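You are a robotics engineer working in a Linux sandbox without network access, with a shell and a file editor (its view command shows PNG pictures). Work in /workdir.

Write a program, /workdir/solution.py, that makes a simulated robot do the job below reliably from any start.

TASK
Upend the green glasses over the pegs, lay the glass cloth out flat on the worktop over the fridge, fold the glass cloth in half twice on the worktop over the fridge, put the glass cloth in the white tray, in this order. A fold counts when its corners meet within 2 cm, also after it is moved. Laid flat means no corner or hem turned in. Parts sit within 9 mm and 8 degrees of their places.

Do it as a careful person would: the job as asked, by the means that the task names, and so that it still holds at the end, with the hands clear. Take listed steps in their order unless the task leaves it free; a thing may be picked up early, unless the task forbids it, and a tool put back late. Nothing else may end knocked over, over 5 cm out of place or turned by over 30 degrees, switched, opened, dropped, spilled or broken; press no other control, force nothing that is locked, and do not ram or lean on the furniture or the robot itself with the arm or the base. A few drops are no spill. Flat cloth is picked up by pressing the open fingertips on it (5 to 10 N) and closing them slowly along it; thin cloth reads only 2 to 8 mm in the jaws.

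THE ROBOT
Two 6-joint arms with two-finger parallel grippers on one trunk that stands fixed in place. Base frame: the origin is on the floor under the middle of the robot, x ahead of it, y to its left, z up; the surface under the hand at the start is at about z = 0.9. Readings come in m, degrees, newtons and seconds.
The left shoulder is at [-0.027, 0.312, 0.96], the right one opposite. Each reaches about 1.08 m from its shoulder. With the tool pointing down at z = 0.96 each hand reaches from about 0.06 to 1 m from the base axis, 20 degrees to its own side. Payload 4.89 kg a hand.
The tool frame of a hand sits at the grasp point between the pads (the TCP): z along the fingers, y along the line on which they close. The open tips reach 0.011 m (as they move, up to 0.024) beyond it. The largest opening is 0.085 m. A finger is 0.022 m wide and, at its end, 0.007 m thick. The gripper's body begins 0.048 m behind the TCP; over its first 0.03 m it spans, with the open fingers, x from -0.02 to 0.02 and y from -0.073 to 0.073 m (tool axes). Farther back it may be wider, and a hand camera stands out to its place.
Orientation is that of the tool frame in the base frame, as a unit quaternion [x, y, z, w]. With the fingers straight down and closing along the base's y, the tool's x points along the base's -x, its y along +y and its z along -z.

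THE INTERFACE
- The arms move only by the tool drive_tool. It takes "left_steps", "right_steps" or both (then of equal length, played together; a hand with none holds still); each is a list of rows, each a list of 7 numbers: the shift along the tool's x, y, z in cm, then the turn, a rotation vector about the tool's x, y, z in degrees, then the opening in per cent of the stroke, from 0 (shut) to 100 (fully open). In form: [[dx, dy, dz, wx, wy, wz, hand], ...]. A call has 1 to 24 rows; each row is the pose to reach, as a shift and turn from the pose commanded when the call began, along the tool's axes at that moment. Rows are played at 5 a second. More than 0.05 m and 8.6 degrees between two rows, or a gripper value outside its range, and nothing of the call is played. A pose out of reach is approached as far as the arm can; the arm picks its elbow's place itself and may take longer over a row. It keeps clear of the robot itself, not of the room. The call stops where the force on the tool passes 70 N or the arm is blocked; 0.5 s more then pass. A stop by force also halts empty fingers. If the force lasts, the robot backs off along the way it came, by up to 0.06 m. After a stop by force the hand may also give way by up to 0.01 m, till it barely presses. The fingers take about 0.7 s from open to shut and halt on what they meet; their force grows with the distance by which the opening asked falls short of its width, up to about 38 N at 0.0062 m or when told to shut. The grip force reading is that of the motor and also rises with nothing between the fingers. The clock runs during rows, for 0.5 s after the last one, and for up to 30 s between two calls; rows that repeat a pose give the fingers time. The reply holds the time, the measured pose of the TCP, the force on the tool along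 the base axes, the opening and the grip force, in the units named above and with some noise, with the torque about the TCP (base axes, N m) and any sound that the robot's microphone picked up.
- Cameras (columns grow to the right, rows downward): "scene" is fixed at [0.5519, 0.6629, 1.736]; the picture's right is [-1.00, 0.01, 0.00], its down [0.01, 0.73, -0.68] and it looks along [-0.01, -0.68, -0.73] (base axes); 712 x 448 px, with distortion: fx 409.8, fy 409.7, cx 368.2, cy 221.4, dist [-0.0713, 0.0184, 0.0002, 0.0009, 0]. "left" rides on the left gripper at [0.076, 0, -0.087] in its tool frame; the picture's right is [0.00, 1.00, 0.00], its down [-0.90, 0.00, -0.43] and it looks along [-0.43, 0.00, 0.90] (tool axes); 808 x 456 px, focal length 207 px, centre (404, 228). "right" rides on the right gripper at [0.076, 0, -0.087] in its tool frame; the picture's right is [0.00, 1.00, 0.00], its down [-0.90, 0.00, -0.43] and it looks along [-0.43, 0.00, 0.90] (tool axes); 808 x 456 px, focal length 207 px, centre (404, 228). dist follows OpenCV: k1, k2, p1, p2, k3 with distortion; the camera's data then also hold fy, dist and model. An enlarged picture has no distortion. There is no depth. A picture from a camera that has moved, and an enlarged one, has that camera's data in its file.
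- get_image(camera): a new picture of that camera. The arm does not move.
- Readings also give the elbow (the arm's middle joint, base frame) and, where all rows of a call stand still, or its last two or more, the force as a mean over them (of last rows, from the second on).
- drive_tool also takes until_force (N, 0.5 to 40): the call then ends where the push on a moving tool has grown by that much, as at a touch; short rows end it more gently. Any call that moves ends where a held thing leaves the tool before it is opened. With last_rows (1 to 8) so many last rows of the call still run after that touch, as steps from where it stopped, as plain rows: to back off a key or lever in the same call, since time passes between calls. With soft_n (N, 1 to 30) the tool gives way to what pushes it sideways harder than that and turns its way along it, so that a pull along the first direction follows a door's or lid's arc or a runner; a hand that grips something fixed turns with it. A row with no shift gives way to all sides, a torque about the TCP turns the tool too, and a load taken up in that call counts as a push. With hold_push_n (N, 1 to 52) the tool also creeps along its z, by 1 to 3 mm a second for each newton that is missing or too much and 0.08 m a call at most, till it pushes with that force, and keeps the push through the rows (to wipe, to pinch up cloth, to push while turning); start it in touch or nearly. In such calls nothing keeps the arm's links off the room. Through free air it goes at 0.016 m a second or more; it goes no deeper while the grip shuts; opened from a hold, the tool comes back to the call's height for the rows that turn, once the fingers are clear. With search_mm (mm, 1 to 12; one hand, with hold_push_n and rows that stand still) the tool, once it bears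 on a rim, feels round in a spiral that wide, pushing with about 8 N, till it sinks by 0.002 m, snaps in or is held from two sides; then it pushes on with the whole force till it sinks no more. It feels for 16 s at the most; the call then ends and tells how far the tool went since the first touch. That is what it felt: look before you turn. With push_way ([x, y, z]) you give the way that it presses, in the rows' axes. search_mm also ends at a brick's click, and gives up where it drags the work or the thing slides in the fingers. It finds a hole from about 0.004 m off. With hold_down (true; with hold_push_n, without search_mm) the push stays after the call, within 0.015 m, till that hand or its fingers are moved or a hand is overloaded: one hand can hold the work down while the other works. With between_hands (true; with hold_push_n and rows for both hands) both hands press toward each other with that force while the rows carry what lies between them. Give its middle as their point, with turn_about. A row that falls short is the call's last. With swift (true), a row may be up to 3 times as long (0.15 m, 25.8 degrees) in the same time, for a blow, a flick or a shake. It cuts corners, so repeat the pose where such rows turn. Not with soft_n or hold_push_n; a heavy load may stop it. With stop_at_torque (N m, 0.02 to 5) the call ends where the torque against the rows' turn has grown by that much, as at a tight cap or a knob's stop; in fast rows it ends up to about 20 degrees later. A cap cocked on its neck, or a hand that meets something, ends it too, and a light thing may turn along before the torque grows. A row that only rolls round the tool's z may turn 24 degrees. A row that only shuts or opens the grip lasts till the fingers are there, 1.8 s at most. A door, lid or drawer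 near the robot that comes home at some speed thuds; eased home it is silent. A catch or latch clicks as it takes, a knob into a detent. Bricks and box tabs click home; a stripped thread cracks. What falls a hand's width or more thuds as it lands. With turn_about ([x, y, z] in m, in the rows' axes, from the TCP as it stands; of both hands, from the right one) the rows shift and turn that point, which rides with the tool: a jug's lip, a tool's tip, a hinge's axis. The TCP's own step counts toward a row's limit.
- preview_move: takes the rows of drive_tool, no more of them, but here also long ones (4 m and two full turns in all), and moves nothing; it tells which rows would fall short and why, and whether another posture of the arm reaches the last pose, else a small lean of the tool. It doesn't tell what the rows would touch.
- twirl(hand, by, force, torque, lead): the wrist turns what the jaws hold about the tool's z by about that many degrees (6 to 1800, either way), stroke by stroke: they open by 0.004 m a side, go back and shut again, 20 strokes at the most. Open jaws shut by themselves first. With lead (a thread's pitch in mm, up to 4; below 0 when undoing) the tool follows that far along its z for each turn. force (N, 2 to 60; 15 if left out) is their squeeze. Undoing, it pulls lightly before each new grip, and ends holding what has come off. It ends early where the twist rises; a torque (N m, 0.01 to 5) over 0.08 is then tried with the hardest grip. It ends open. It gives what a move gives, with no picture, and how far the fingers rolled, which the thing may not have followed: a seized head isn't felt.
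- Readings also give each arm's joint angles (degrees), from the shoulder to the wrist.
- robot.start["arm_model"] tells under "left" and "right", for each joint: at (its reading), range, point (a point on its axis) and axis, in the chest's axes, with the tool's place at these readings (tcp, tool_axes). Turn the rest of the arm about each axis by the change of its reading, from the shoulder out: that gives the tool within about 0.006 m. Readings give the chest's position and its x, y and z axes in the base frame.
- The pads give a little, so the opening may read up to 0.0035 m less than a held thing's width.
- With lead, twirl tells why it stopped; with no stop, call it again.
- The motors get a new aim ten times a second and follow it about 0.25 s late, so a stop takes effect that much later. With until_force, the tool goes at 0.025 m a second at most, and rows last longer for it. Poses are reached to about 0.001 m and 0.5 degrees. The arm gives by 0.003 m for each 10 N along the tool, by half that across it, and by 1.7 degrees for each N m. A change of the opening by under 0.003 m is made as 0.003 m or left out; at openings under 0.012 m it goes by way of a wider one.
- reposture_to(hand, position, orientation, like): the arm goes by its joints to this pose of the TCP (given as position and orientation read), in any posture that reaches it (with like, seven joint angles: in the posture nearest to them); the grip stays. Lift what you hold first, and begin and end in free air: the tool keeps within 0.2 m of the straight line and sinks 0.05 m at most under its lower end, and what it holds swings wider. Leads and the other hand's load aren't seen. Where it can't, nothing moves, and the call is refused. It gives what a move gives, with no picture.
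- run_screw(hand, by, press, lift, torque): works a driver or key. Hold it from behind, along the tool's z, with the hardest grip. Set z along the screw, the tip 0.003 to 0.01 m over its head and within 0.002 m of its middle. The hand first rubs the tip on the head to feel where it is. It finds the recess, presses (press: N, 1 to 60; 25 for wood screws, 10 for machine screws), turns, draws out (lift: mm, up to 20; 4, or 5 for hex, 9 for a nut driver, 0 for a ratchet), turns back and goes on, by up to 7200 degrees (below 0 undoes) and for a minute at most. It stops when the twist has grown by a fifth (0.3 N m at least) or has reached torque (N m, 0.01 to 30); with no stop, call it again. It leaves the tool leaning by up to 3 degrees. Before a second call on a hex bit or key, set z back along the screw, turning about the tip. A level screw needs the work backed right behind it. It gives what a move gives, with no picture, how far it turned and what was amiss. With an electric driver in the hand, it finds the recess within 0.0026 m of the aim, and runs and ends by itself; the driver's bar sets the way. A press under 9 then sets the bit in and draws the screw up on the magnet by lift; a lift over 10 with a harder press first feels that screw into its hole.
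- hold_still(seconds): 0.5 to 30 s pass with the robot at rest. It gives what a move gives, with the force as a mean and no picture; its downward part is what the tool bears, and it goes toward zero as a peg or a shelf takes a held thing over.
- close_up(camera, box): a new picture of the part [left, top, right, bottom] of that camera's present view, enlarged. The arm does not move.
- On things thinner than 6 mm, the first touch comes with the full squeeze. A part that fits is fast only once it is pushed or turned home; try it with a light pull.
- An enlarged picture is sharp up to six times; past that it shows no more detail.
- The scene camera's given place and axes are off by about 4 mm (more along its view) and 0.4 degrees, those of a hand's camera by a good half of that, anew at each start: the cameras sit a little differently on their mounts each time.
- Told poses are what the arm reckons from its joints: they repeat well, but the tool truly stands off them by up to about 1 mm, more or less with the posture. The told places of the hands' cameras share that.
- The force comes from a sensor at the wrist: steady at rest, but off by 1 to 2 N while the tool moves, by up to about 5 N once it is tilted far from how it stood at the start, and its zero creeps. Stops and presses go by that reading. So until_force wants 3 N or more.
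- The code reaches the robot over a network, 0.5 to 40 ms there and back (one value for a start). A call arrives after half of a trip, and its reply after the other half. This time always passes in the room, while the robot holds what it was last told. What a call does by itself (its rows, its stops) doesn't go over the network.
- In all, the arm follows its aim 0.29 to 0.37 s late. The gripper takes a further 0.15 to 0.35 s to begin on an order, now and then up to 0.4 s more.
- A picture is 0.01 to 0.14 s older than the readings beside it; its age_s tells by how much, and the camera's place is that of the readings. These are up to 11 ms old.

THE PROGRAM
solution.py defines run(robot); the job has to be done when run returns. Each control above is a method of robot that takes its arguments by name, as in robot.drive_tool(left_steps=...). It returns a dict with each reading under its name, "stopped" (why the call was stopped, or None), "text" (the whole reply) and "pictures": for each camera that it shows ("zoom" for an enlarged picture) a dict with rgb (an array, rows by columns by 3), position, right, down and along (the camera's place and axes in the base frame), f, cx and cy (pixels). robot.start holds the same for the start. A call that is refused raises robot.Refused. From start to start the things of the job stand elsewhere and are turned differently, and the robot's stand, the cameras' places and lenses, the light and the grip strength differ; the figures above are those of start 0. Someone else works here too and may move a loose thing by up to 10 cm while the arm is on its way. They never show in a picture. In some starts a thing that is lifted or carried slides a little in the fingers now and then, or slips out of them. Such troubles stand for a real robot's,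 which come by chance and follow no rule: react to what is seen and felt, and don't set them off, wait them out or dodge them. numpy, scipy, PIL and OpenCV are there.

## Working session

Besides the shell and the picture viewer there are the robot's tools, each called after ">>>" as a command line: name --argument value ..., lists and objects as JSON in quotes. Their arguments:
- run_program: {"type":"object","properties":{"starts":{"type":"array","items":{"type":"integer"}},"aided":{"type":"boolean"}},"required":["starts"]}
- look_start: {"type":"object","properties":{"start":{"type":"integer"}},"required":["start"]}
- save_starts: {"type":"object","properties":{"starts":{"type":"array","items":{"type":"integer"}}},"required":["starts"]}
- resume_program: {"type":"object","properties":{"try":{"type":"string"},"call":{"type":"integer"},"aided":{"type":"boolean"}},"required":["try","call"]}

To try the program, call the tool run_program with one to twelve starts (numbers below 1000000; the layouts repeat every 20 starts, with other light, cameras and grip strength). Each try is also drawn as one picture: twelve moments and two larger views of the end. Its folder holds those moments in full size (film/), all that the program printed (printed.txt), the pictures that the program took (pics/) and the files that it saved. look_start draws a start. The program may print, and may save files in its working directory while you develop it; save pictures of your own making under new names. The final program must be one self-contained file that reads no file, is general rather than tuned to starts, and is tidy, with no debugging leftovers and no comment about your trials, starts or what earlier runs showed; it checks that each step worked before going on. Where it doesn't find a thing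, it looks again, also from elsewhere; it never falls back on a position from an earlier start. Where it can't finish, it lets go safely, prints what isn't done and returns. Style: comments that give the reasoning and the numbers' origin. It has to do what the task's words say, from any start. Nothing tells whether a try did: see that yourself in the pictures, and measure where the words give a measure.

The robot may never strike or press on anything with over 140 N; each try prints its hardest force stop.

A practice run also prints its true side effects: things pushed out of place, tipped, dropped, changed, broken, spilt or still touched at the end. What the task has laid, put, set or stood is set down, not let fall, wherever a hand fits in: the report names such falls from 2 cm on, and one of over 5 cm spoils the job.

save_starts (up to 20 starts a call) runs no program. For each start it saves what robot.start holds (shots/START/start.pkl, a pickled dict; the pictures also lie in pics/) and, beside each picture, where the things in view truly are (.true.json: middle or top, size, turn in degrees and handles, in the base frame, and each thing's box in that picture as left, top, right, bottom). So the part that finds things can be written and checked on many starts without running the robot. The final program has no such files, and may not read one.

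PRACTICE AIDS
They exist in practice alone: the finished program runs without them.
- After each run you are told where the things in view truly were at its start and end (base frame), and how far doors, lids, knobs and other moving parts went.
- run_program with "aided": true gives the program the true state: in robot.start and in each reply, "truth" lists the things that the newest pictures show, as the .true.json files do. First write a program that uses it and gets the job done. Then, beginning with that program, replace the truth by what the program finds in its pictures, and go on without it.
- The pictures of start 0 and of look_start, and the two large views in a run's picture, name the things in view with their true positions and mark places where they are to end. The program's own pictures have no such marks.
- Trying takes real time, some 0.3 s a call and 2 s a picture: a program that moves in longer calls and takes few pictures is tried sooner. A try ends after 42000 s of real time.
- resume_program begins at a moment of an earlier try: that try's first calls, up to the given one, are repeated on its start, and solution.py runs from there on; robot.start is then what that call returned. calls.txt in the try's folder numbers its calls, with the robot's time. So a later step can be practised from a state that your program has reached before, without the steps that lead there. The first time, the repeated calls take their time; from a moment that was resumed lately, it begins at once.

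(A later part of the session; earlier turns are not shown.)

```bash
cd /workdir && ls runs | tail -14 && wc -l src/*.py
```

```text
084_start176
085_start176
086_start184
086_start185
086_start186
086_start187
086_start188
086_start189
086_start190
086_start191
086_start192
086_start193
086_start194
086_start195
   364 src/a_core.py
    79 src/b_room.py
   519 src/c_sight.py
   340 src/d_glass.py
   759 src/e_cloth.py
    22 src/f_run.py
  2083 total
```

```bash
cd /workdir && cat src/e_cloth.py | head -520
```

```text
# The cloth, measured flat; and where it is worked on: on the worktop over the fridge (x 0.32 to 0.82,
# y -0.24 to 0.36), as far from the peg board's side as the reach of both hands allows.
CLOTH_LENGTH, CLOTH_WIDTH = 0.44, 0.32
HANGING = np.array([0.5, 0.06, 0.36])
WORKTOP = Map((FRONT_EDGE, 0.83), (-0.58, 0.39))
LOOKOUTS = {"left": Pose([0.57, 0.21, 1.26], down()), "right": Pose([0.56, -0.23, 1.25], down())}
OVER_TRAY = Pose([0.47, -0.45, 1.15], down())
ASIDE = Pose([0.45, -0.3, 1.2], down(45))
SURVEY_BOXES = {"left": [104, 0, 604, 282], "right": [204, 0, 704, 282]}
# Beyond this y the right camera cannot rule out the lamp's glare in the left one, which has to look twice.
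FAR_LEFT = 0.345

# Two ways to take a corner, as (depth along its diagonal, opening). On an open corner the jaws raise a pleat
# beside the hem that is to be held, from which the cloth hangs smooth. A bunched-up one they take whole.
PLEAT, BUNCH, PINCH_PUSH = (0.037, 0.048), (0.026, 0.066), 7
# Empty jaws read up to 0.4 mm, held cloth 1.3 mm or more. A full pleat reads 1.9 mm or more; a thinner
# pinch has only the hem's rim, which pulls out under the cloth's weight.
HOLDS_CLOTH, GOOD_PINCH = 0.0008, 0.0018
# By the number of layers: how far a hem is made to jut over the worktop's edge for a finger to get under
# it (one layer droops soonest; several never end quite flush), and how far behind it a red line runs.
OVERHANG, RED_LINE = {1: 0.016, 2: 0.02, 4: 0.027}, {1: 0.04, 2: 0.06, 4: 0.06}
# Shut jaws read 0.7 mm and 0.85 mm for each layer: less than THINNEST means that some are missing, and more
# than DOUBLED that a single one is bent back on itself.
THINNEST, DOUBLED = {1: 0.001, 2: 0.00195, 4: 0.00335}, 0.00215
# The jaws take it 4 mm off that edge and 22 mm inside its corners, pointing 35 degrees forward: more,
# and the elbows fold up.
GRIP_X, GRIP_INSIDE, SCOOP_TILT = FRONT_EDGE - 0.004, 0.022, 35
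# Pressed with 9 N, all the layers follow the fingers to within 3 mm.
SHOVE_PUSH = 9
# The hands' way round a fold sets where its crease forms. With this much added to its height the upper
# corners land on the lower ones; the hands stop short of there by the slack that runs out when they let go.
BEND, RUN_ON = {1: 0.005, 2: 0.0145}, {1: 0.011, 2: 0.026}
# Eight times the turns of an undisturbed job: enough to spread the cloth afresh twice.
TURNS = 100


class Hem:
    """Two hands that hold the ends of an edge and move as one.

    `line` is the heading from the right hand to the left one, `twists` are the hands' yaws against it.
    """

    def __init__(self, grips, twists, leans=None):
        across = grips["left"] - grips["right"]
        self.middle, self.half = (grips["left"] + grips["right"]) / 2, norm(across) / 2
        self.line = 90 + wrapped(bearing(across) - 90)
        self.twists, self.leans = twists, leans or dict.fromkeys(SIDES, 0.0)

    def poses(self, middle, height, line=90.0, tilt=0.0, half=None):
        """Both hands, with their fingertips this high over the worktop; `tilt` leans them forward for reach."""
        return {side: fingertips_at(at(middle, TABLE + height) + sign * (half or self.half) * heading(line),
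                                    spin(Y, -tilt) @ down(line + self.twists[side], self.leans[side]))
                for side, sign in zip(SIDES, (1, -1))}


def grip_for(corner, wider=0.0):
    depth, opening = PLEAT if corner.match else BUNCH
    return depth + wider * (0.7 if corner.match else 0.5), opening + wider


def grip_yaw(corner, first):
    return corner.edge(first) if corner.match else corner.heading


def rising(place, height):
    """The shift that takes a place at least this high over the worktop.

    Rising straight up at the front edge would swing the right elbow against the wall, so from 5 cm up it goes ahead.
    """
    return np.maximum(np.array([min(0.45, 3 * height), -np.inf, TABLE + height]) - place, 0)


def by_side(stations):
    return {side: [station[side] for station in stations] for side in stations[0]}


def lower_finger_at(place, R, opening):
    """The pose that puts the tip of a tilted hand's lower pad there."""
    return fingertips_at(place + opening / 2 * R[:, 1] * np.sign(R[2, 1]), R, opening)


class ClothWork:
    """Spreads the cloth, folds it twice and lays it in the tray."""

    def __init__(self, body, tray, posts):
        self.body, self.tray, self.posts = body, tray, posts
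        self.last_held, self.tried = [], []
        self.layers, self.short_end, self.facing, self.survey_error = 1, -1, False, 0.0
        # What was done to it last; the ironings in all; the ironings and trailings since it was last draped.
        self.just, self.ironings, self.ironed, self.trails = None, 0, 0, 0
        self.pulled, self.slant, self.reversals, self.kinked = 0, 0.0, 0, False

    # Looking

    def withdraw(self):
        """Both hands to their lookouts, each turning the way round that leaves the most room."""
        body, options = self.body, []
        for turns in itertools.product((0, 180), repeat=2):
            ways = {}
            for side, turn in zip(SIDES, turns):
                free, raised = [body.aim[side].shifted(rising(body.aim[side].p, height)) for height in (0.05, 0.14)]
                halfway = raised.toward(LOOKOUTS[side], 0.5)
                ways[side] = [free, raised, Pose(halfway.p, spin(Z, turn) @ halfway.R), LOOKOUTS[side]]
            options.append((min(body.room(ways, 0.03, self.posts), 0.01) - sum(turns) * 1e-5, len(options), ways))
        body.opening.update(left=0.0, right=0.0)
        body.go(**max(options)[2])

    def survey(self):
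        """Look at the worktop with both hands' cameras, if need be from other places; None if no cloth is seen."""
        body = self.body
        self.withdraw()
        if any(map(self.holds, SIDES)):
            raise Trouble("the cloth has caught on a finger")
        for shift in ((0, 0, 0), (0.1, -0.1, 0), (-0.08, -0.16, -0.03)):
            if any(shift):
                body.go(**{side: LOOKOUTS[side].shifted(shift) for side in SIDES})
            pictures = [body.look(side, SURVEY_BOXES[side]) for side in SIDES]
            self.tray = find_tray(pictures[1:], self.tray)
            if self.tray is None:
                continue
            tray = self.tray.covers(WORKTOP.xy, 0.035)
            outline = pale_outline(pictures, WORKTOP, tray)
            if outline is not None and outline[:, 1].max() > FAR_LEFT + shift[1]:
                body.go(left=body.aim["left"].shifted(0.12 * Y))
                outline = pale_outline(pictures + [body.look("left", SURVEY_BOXES["left"])], WORKTOP, tray)
                body.go(left=LOOKOUTS["left"])
            if outline is not None:
                dev_sheet(body, Sheet(outline, pictures))  # dev
                return Sheet(outline, pictures)
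        return None

    def curls_up(self, sheet):
        """Whether a near corner stands up by more than three times the 4 mm that the cameras' errors make."""
        return sheet.curl([sheet.pictures[0], self.body.look("right", [364, 0, 808, 250])]) > 0.012

    def sharpened(self, corner, pictures, reach):
        """The corner with its tip as near pictures show it, or None if it is not within reach of its old place."""
        area = Map.around(corner.p + 0.02 * corner.inward, reach + 0.05)
        outline = pale_outline(pictures, area, self.tray.covers(area.xy, 0.012))
        if outline is None:
            return None
        seen = outline[np.argmin(outline @ corner.inward + (np.linalg.norm(outline - corner.p, axis=1) > reach))]
        print("   tip", mm(corner.p), mm(seen))  # dev
        return corner.moved(seen) if norm(seen - corner.p) < reach - 0.003 else None

    # Gripping

    @staticmethod
    def approach(corner, yaw, wider=0.0):
        """Two places to look at a corner from, far enough apart to tell glare from cloth, and the way down on it."""
        depth, opening = grip_for(corner, wider)
        return [fingertips_at(at(corner.p + inside * corner.inward, TABLE + height), down(yaw), opening)
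                for inside, height in ((depth - 0.05, 0.14), (depth + 0.006, 0.085), (depth, 0.025), (depth, 0.006))]

    def pinch(self, corners, yaws):
        """Look at the corners from close by, then press the open fingers down and close them slowly.

        A pleat that stays shut while the other hand tries again is apt to keep a kink. So the hands close one
        after the other, and after a miss both begin afresh.
        """
        body, wider = self.body, dict.fromkeys(corners, 0.0)
        self.tried += [corner.p for corner in corners.values()]
        for more in (0.012, 0.006, 0.0):
            openings = {side: grip_for(corner, wider[side])[1] for side, corner in corners.items()}
            pictures = {side: [] for side in corners}
            body.opening.update(openings)
            for station in (0, 1):
                body.go(**{side: self.approach(corners[side], yaws[side], wider[side])[station] for side in corners})
                for side in corners:
                    pictures[side].insert(0, body.look(side))
            corners = {side: self.sharpened(corner, pictures[side], 0.04) for side, corner in corners.items()}
            if None in corners.values():
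                raise Trouble("a corner of the cloth is not where it was")
            body.go(**{side: self.approach(corners[side], yaws[side], wider[side])[2:] for side in corners})
            for side in sorted(corners, reverse=True):
                closing = [openings[side]] * 4 + [*np.arange(openings[side] - 0.006, 0.011, -0.006), 0, 0]
                self.work_jaws([side], closing, PINCH_PUSH)
                dev(body, "pinched")  # dev
                if body.width(side) < GOOD_PINCH:
                    # Cloth that slid under the fingers rises more readily between wider ones.
                    wider[side] = more
                    break
            else:
                return
            for side in [side for side in corners if body.opening[side] == 0]:
                self.work_jaws([side], np.linspace(0.012, openings[side], 6), 3)
            body.go(**{side: body.aim[side].shifted(0.06 * Z) for side in corners})
        raise Trouble("the fingers do not catch the cloth")

    def work_jaws(self, sides, openings, push=None):
        """Move the jaws while the fingertips stay at their height, or keep pressing with `push`."""
        body = self.body
        tracks = {side: [(body.aim[side].back(tip(opening) - tip(body.opening[side])), opening) for opening in openings]
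                  for side in sides}
        stopped = body.play(tracks, **({"hold_push_n": push} if push else {}))
        if stopped:
            raise Trouble(stopped)

    def holds(self, side):
        return self.body.opening[side] == 0 and HOLDS_CLOTH < self.body.width(side) < 0.025

    def check_hold(self):
        if not all(map(self.holds, SIDES)):
            raise Trouble("the cloth is not in the fingers")

    def carry(self, stations, step=0.03):
        self.body.go(step=step, **by_side(stations))
        self.check_hold()

    def stretch(self, hem, middle, height, longest, tilt=0.0):
        """Part the hands till the edge pulls; ease it by the 3 mm that each hand runs on after that."""
        body = self.body
        body.play(body.tracks(by_side([hem.poses(middle, height, tilt=tilt, half=longest / 2)]), 0.0022), until_force=3)
        self.check_hold()
        hem.half = norm(body.fingertips("left") - body.fingertips("right")) / 2 - 0.003
        print("   span", round(2 * hem.half, 3), body.force("left"), body.force("right"))  # dev

    def let_go(self, opening=0.045):
        self.work_jaws(SIDES, [*np.linspace(0.012, opening, 4), opening, opening])
        self.body.go(step=0.025, **{side: self.body.aim[side].shifted(0.07 * Z) for side in SIDES})

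    # Laying out flat

    def slide(self, sheet):
        """Press on the heap and draw it toward the worktop's middle: the corners that trail behind come open.

        The fingers press a little behind its middle, so as to take the whole of it along. Beyond about
        0.24 m, half the cloth's diagonal, the corners would be drawn together again.
        """
        body, shift = self.body, np.array([0.49, 0.04]) - sheet.middle
        way, far = unit(shift), min(norm(shift), 0.24)
        start = sheet.middle - 0.036 * way + (0.05, 0)
        R = down(90 + wrapped(2 * (bearing(way) - 90)) / 2)
        body.opening["right"] = STROKE
        body.go(left=WAITING["left"],
                right=[fingertips_at(at(start, TABLE + up), R, STROKE) for up in (0.17, 0.025)])
        lengths = [0] * 7 + [*np.linspace(0.02, far, 12), far]
        track = [(body.aim["right"].shifted(length * at(way, 0)), STROKE) for length in lengths]
        body.play({"right": track}, hold_push_n=3)

    def plan_hold(self, pairs):
        """Of the ways to take a pair of corners, hang the cloth from them and drape it, the best one that has room.

        pairs holds (merit, a, b), where a's first edge leads to b.
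        """
        options = []
        for (merit, a, b), left_holds_a, *flips in itertools.product(pairs, (True, False), (0, 180), (0, 180)):
            turn = abs(wrapped(bearing(a.p - b.p) + (-90 if left_holds_a else 90)))
            if turn < 120:
                # With its camera outside the corner a hand sees the tip best.
                options.append((merit - sum(flips) / 900 - turn / 400, a, b, left_holds_a, flips))
        for _, a, b, left_holds_a, flips in sorted(options, key=lambda option: -option[0]):
            corners = dict(zip(SIDES, (a, b) if left_holds_a else (b, a)))
            yaws = {side: wrapped(grip_yaw(corner, corner is a) + flip)
                    for (side, corner), flip in zip(corners.items(), flips)}
            hem = Hem({side: corner.p + grip_for(corner)[0] * corner.inward for side, corner in corners.items()}, {})
            if hem.half < 0.07:
                continue
            for side, corner, back in zip(SIDES, corners.values(), (180, 0)):
                hem.twists[side] = yaws[side] - hem.line - wrapped(corner.edge(corner is a) + back - hem.line)
            shift, swing = HANGING[:2] - hem.middle, 90 - hem.line
            rise = [hem.poses(hem.middle + share * shift, up * HANGING[2], hem.line + turn * swing)
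                    for share, up, turn in ((0, 0.17, 0), (0.5, 0.45, 0.1), (0.8, 0.72, 0.55), (1, 1, 1))]
            onward = by_side(rise + self.draping(hem, 0.175)[::3])
            ways = {side: self.approach(corners[side], yaws[side])[::3] + onward[side] for side in SIDES}
            opening = max(grip_for(a)[1], grip_for(b)[1])
            if self.body.room(ways, opening, self.posts) > 0.012 and self.body.in_reach(ways, opening):
                print("   option", left_holds_a, flips, round(hem.line), mm(a.p), round(a.match, 2), mm(b.p), round(b.match, 2), round(_, 1))  # dev
                return corners, yaws, hem, rise
        return None

    def places(self, sheet):
        """Where to take the cloth, each with the odds that it is a corner: open corners, and the outline's spurs.

        A place where two tries have come to nothing is left out; where the hands held it last, little is to be gained.
        """
        odds = {corner: min(3 * corner.match - 1.7, 1.0) for corner in sheet.corners if corner.free > 0.03}
        spurs = [spur for spur in sheet.spurs() if all(norm(spur.p - corner.p) > 0.025 for corner in odds)]
        odds.update({spur: 0.1 + 10 * spur.free for spur in spurs})
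        return {place: chance * (0.8 if any(norm(place.p - held) < 0.08 for held in self.last_held) else 1)
                for place, chance in odds.items() if sum(norm(place.p - tried) < 0.015 for tried in self.tried) < 2}

    def neighbours(self, sheet):
        """Pairs of places that seem to share an edge, with their merits. A long edge leaves less to hang."""
        odds, pairs = self.places(sheet), []
        for a, b in itertools.permutations(odds, 2):
            long_edge = a.long_first if a.match else not b.long_first
            shared = max(a.leads_to(b.p, True), b.leads_to(a.p, False))
            if a.match and b.match and a.long_first != b.long_first and norm(b.p - a.p) < 0.025 + a.length(True):
                # Neighbours are mirror images, and the edge between them may lie in any curve. But so are the
                # peaks of a cloth that has been hung by its diagonal; their edges run on to its tips.
                facing = (heading(a.edge(True)) - heading(b.edge(False)))[:2] @ unit(b.p - a.p)
                onward = max((max(a.leads_to(place.p, True), b.leads_to(place.p, False))
                              for place in odds if place not in (a, b)), default=0.0)
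                shared = max(shared, min(0.5 + 0.3 * facing, 1.0) * (1 - bool(self.last_held) * onward ** 2))
            chance = odds[a] * odds[b] * shared * (1 if long_edge else 0.8)
            if chance > 0.25:
                pairs.append((5 * chance, a, b))
        return pairs

    def far_ends(self, sheet):
        """Pairs of places far apart. Hung from any two corners, even opposite ones, the cloth bares the other two."""
        odds = self.places(sheet)
        pairs = [(10 * norm(b.p - a.p) + 3 * (odds[a] + odds[b]), a, b) for a, b in itertools.combinations(odds, 2)]
        return [pair for pair in pairs if pair[0] > 4.8]

    @staticmethod
    def draping(hem, half):
        """The way on which the hanging cloth is laid toward the robot; the span tells which edge is held.

        A hem that lands curled under stays so, for cloth clings to cloth; so it is first drawn along
        while it barely touches, and then laid down at 45 degrees.
        """
        start, y, drop, lean = (0.69, HANGING[1], CLOTH_WIDTH, 20) if half > 0.15 else (0.73, 0.1, CLOTH_LENGTH, 42)
        return [hem.poses((x, y), up, tilt=tilt, half=half) for x, up, tilt in (
            (start, drop, lean), (start - 0.1, drop - 0.08, lean / 2), (0.395, 0.05, 0), (0.35, 0.008, 0))]

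    def spread(self, pairs):
        """Hang the cloth from two corners and drape it over the worktop. False if no pair has room."""
        plan = self.plan_hold(pairs)
        if plan is None:
            return False
        corners, yaws, hem, rise = plan
        self.pinch(corners, yaws)
        self.carry(rise)
        self.stretch(hem, HANGING[:2], HANGING[2], 0.5)
        dev(self.body, "hang")  # dev
        # A corner that slips out on the way down still leaves the cloth spread enough to go on from.
        self.body.go(step=0.03, **by_side(self.draping(hem, hem.half)))
        dev(self.body, "laid")  # dev
        self.last_held = [self.body.fingertips(side)[:2] for side in SIDES]
        self.let_go()
        return True

    @staticmethod
    def trail(side, yaw):
        """The ways on which one hand lifts the cloth clear and lays it out along the worktop; the other waits.

        To reach as high as its diagonal is long, the hand has to lean.
        """
        sign, other = SIGNS[side], SIDES[side == "left"]
        R = down(wrapped(180 * round((yaw + 90 * sign) / 180) - 90 * sign))
        stations = (0.47, 0.0, 0.33, 20), (0.47, -0.21, 0.55, 55), (0.47, -0.11, 0.47, 45), (0.5, 0.3, 0.007, 0)
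        way = [fingertips_at(at((x, sign * y), TABLE + up), spin(X, -sign * lean) @ R) for x, y, up, lean in stations]
        return {side: way, other: [WAITING[other]]}

    def lay_trail(self, side):
        ways = self.trail(side, bearing(-self.body.aim[side].R[:, 0]))
        self.body.go(**{other: way for other, way in ways.items() if other != side})
        self.body.go(**{side: ways[side]})
        self.last_held, self.trails = [self.body.fingertips(side)[:2]], self.trails + 1
        self.work_jaws([side], np.linspace(0.012, 0.045, 5))

    def draw_out(self, sheet):
        """Lift a heap by one place and trail it out. The tail is always a corner, so it is taken by that next."""
        odds, head = self.places(sheet), self.last_held[0] if self.trails else sheet.middle
        places = sorted(odds, key=lambda place: -odds[place] - 3 * norm(place.p - head))
        self.just = None
        for place, side, flip in itertools.product(places, SIDES, (0, 180)):
            yaw = wrapped(grip_yaw(place, True) + flip)
            ways, lift = self.trail(side, yaw), fingertips_at(at(place.p, TABLE + 0.15), down(yaw))
            ways[side][:0] = self.approach(place, yaw)[::3] + [lift]
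            if self.body.room(ways, BUNCH[1], self.posts) > 0.012:
                self.body.go(**{other: way for other, way in ways.items() if other != side})
                self.pinch({side: place}, {side: yaw})
                self.body.go(**{side: lift})
                return self.lay_trail(side)
        self.slide(sheet)

    def put_down(self):
        """After a mishap: lay down whatever the hands still hold, and let go."""
        body = self.body
        body.note(body.robot.hold_still(seconds=0.5))
        holding = [side for side in SIDES if self.holds(side)]
        if any(body.fingertips(side)[2] > TABLE + 0.03 or body.fingertips(side)[1] < -0.33 for side in holding):
            middle = np.mean([body.fingertips(side) for side in SIDES], 0)
            shifts = rising(middle, 0.3), np.array([0.5, 0.03, TABLE + 0.33]) - middle
            body.play(body.tracks({side: [body.aim[side].shifted(shift) for shift in shifts] for side in SIDES}))
            body.jaws(**{side: 0.03 for side in SIDES if side != holding[0]})
            self.lay_trail(holding[0])
        body.jaws(**{side: max(body.opening[side], 0.03) for side in SIDES})

    def draw_in(self, sheet):
        """Draw cloth that hangs over the front edge back onto the worktop, by its far end: pushed, it would ruck up."""
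        place = np.maximum(sheet.far_hold(), (FRONT_EDGE + 0.055, SIDE_WALL))
        side = "left" if place[1] > 0 else "right"
        self.shove({side: (place, -90 * SIGNS[side])}, place, [(place + (0.06, 0), 0)])

    def iron(self, sheet):
        """Press by the far hem, push all the rest over the front edge and draw it back.

        Pleats and turned-in corners drop open as they hang. The hands press throughout: on its own, a
        cloth that overhangs by half slides off.
        """
        far = {"left": sheet.ends[3].p, "right": sheet.ends[2].p}
        x, y = (0.67, HANGING[1]) if norm(far["left"] - far["right"]) > 0.35 else (0.78, 0.1)
        self.shove_hem(far, -0.08, [(FRONT_EDGE + 0.145, y)] * 2 + [(x, y)])
        self.just, self.ironings, self.ironed = "ironed", self.ironings + 1, self.ironed + 1

    def pull_square(self, sheet):
        """Draw the shorter diagonal out. The weave keeps a slant, and a slanted cloth's corners cannot all meet.

        The first 4 mm of a pull only make the cloth taut; then each millimetre of slant takes 0.65 mm.
        """
        self.slant = self.slant or sheet.slant()
        ends = (sheet.ends[0], sheet.ends[2]) if sheet.slant() > 0 else (sheet.ends[3], sheet.ends[1])
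        pull = (0.004 + 0.65 * min(abs(sheet.slant()), 0.02)) / 2 * at(unit(ends[0].p - ends[1].p), 0)
        self.press({side: (end.p + 0.075 * end.inward, sheet.yaw - 90 * SIGNS[side]) for side, end in zip(SIDES, ends)})
        shares = np.minimum(np.arange(1, 10) / 6, 1)
        self.rub({side: [self.body.aim[side].shifted(sign * share * pull) for share in shares]
                  for side, sign in SIGNS.items()})
        self.lift_off(SIDES)

    def flatten(self, sheet):
        """One step toward a cloth that lies flat with a long hem in front."""
        self.pulled, self.slant = 0, 0.0
        if sheet.middle[1] < -0.15 or sheet.outline[:, 1].min() < -0.33:
            self.slide(sheet)
        elif min(sheet.sides) > 0.12 and (self.just == "draped" and sheet.share > 0.5
                                          or sheet.overhangs and sheet.share > 0.75):
            self.iron(sheet)
        elif sheet.overhangs:
            self.draw_in(sheet)
        elif sheet.share > (0.83 if self.just == "turned" else 0.86) and self.ironed < 3:
            # Each ironing leaves out the far hem, so the cloth is turned by two quarters before the next;
            # that ruffles it by up to 3 % of its area.
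            if sheet.width > sheet.depth and self.just != "ironed":
                self.iron(sheet)
            else:
                self.turn(sheet, -90, 0.1)
        elif (self.spread(self.neighbours(sheet))
              or (self.trails > 1 or sheet.share > 0.55) and self.spread(self.far_ends(sheet))):
            # A large flap under the cloth is only freed by hanging it afresh.
            self.just, self.ironed, self.trails = "draped", 0, 0
        else:
            self.draw_out(sheet)

    # Shoving

    def press(self, presses):
        """Let the open hands sink on the cloth till they bear on it; presses holds each one's place and yaw."""
        body = self.body
        if min(xy[0] for xy, _ in presses.values()) < FRONT_EDGE + 0.05:
            raise Trouble("a finger would miss the worktop")
        body.opening.update(dict.fromkeys(presses, STROKE))
        body.go(**{side: [fingertips_at(at(xy, TABLE + up), down(yaw), STROKE) for up in (0.07, 0.014)]
                   for side, (xy, yaw) in presses.items()})
        for _ in range(3):
            self.work_jaws(presses, [STROKE] * 6, SHOVE_PUSH)
            if all(body.force(side)[2] > SHOVE_PUSH / 2 for side in presses):
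                return
        raise Trouble("the fingers do not reach the cloth")

    def rub(self, ways):
        tracks = {side: [(pose, STROKE) for pose in way] for side, way in ways.items()}
        stopped = self.body.play(tracks, hold_push_n=SHOVE_PUSH)
        if stopped:
            raise Trouble(stopped)

    def lift_off(self, sides):
        dev(self.body, "shoved")  # dev
        self.body.go(**{side: self.body.aim[side].shifted(0.07 * Z) for side in sides})

    def shove(self, presses, pivot, way):
        """Press open fingertips on the cloth and slide it: its layers cling together better than to the wood.

        `way` lists where the cloth's point `pivot` goes, and its turn there.
        """
        def hands(place, turn):
            R, levels = spin(Z, turn), {side: self.body.fingertips(side)[2] for side in presses}
            return {side: fingertips_at(at(place, levels[side]) + R @ at(xy - pivot, 0), R @ down(yaw), STROKE)
                    for side, (xy, yaw) in presses.items()}

        self.press(presses)
        steps = [np.r_[pivot, 0.0]]
        for place, turn in way:
            change = np.r_[place, turn] - steps[-1]
            count = math.ceil(max(norm(change[:2]) / 0.012, abs(change[2]) / (10 - 2.5 * len(presses)), 2))
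            steps += list(steps[-1] + np.linspace(0, change, count + 1)[1:])
        for part in np.array_split(steps[1:] + steps[-1:], math.ceil(len(steps) / 24)):
            self.rub(by_side([hands(step[:2], step[2]) for step in part]))
        self.lift_off(presses)

    def shove_hem(self, ends, ahead, goals):
        """Press this far ahead of the hem between the two ends, and slide its middle to the goals, square."""
        middle, across = (ends["left"] + ends["right"]) / 2, ends["left"] - ends["right"]
        line, half = bearing(across), norm(across) / 2
        inside = middle + ahead * heading(line - 90)[:2]
        if half > 0.13:
            arm = (half - 0.06) * unit(across)
            presses = {side: (inside + sign * arm, line + 90 + 90 * sign) for side, sign in SIGNS.items()}
        else:
            presses = {"left": (inside, line - 90)}
            self.body.go(right=ASIDE)
        self.shove(presses, middle, [(goal, wrapped(90 - line)) for goal in goals])

    def jut(self, ends, goal, leans, line):
        """Shove the near hem's middle to a goal over the worktop's edge; gives its ends and the cameras' x errors.

        7 mm too far out, a hem droops so steeply that a finger tucks it in. The survey may be off by as much, but
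        always alike: so what the near pictures show is allowed for the next time.
        """
        body, half = self.body, norm(ends["left"] - ends["right"]) / 2
        for _ in range(3):
            self.shove_hem(ends, 0.09, [goal])
            over, arm = at((FRONT_EDGE + 0.005, goal[1]), TABLE + 0.08), (half - GRIP_INSIDE) * Y
            body.go(**{side: fingertips_at(over + sign * arm, down(-90 * sign, max(leans[side], 0)), STROKE)
                       for side, sign in SIGNS.items()})
            seen = {side: find_overhang(body.look(side, [204, 60, 604, 286]), goal + (0, sign * half), sign, line)
                    for side, sign in SIGNS.items()}
            if None in seen.values():
                raise Trouble("the hem does not lie over the worktop's edge")
            ends, errors = [{side: seen[side][i] for side in SIDES} for i in (0, 1)]
            dev(body, f"edge {mm(errors.values())} {mm(ends['left'])} {mm(ends['right'])}")  # dev
            ahead, aside = (np.array([*ends.values()]) - goal).T
            self.survey_error = np.clip(self.survey_error - ahead.mean(), -0.008, 0.008)
            if abs(ahead.mean()) < 0.004 and ahead.max() < 0.006 and np.abs(np.abs(aside) - half).max() < 0.02:
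                break
```

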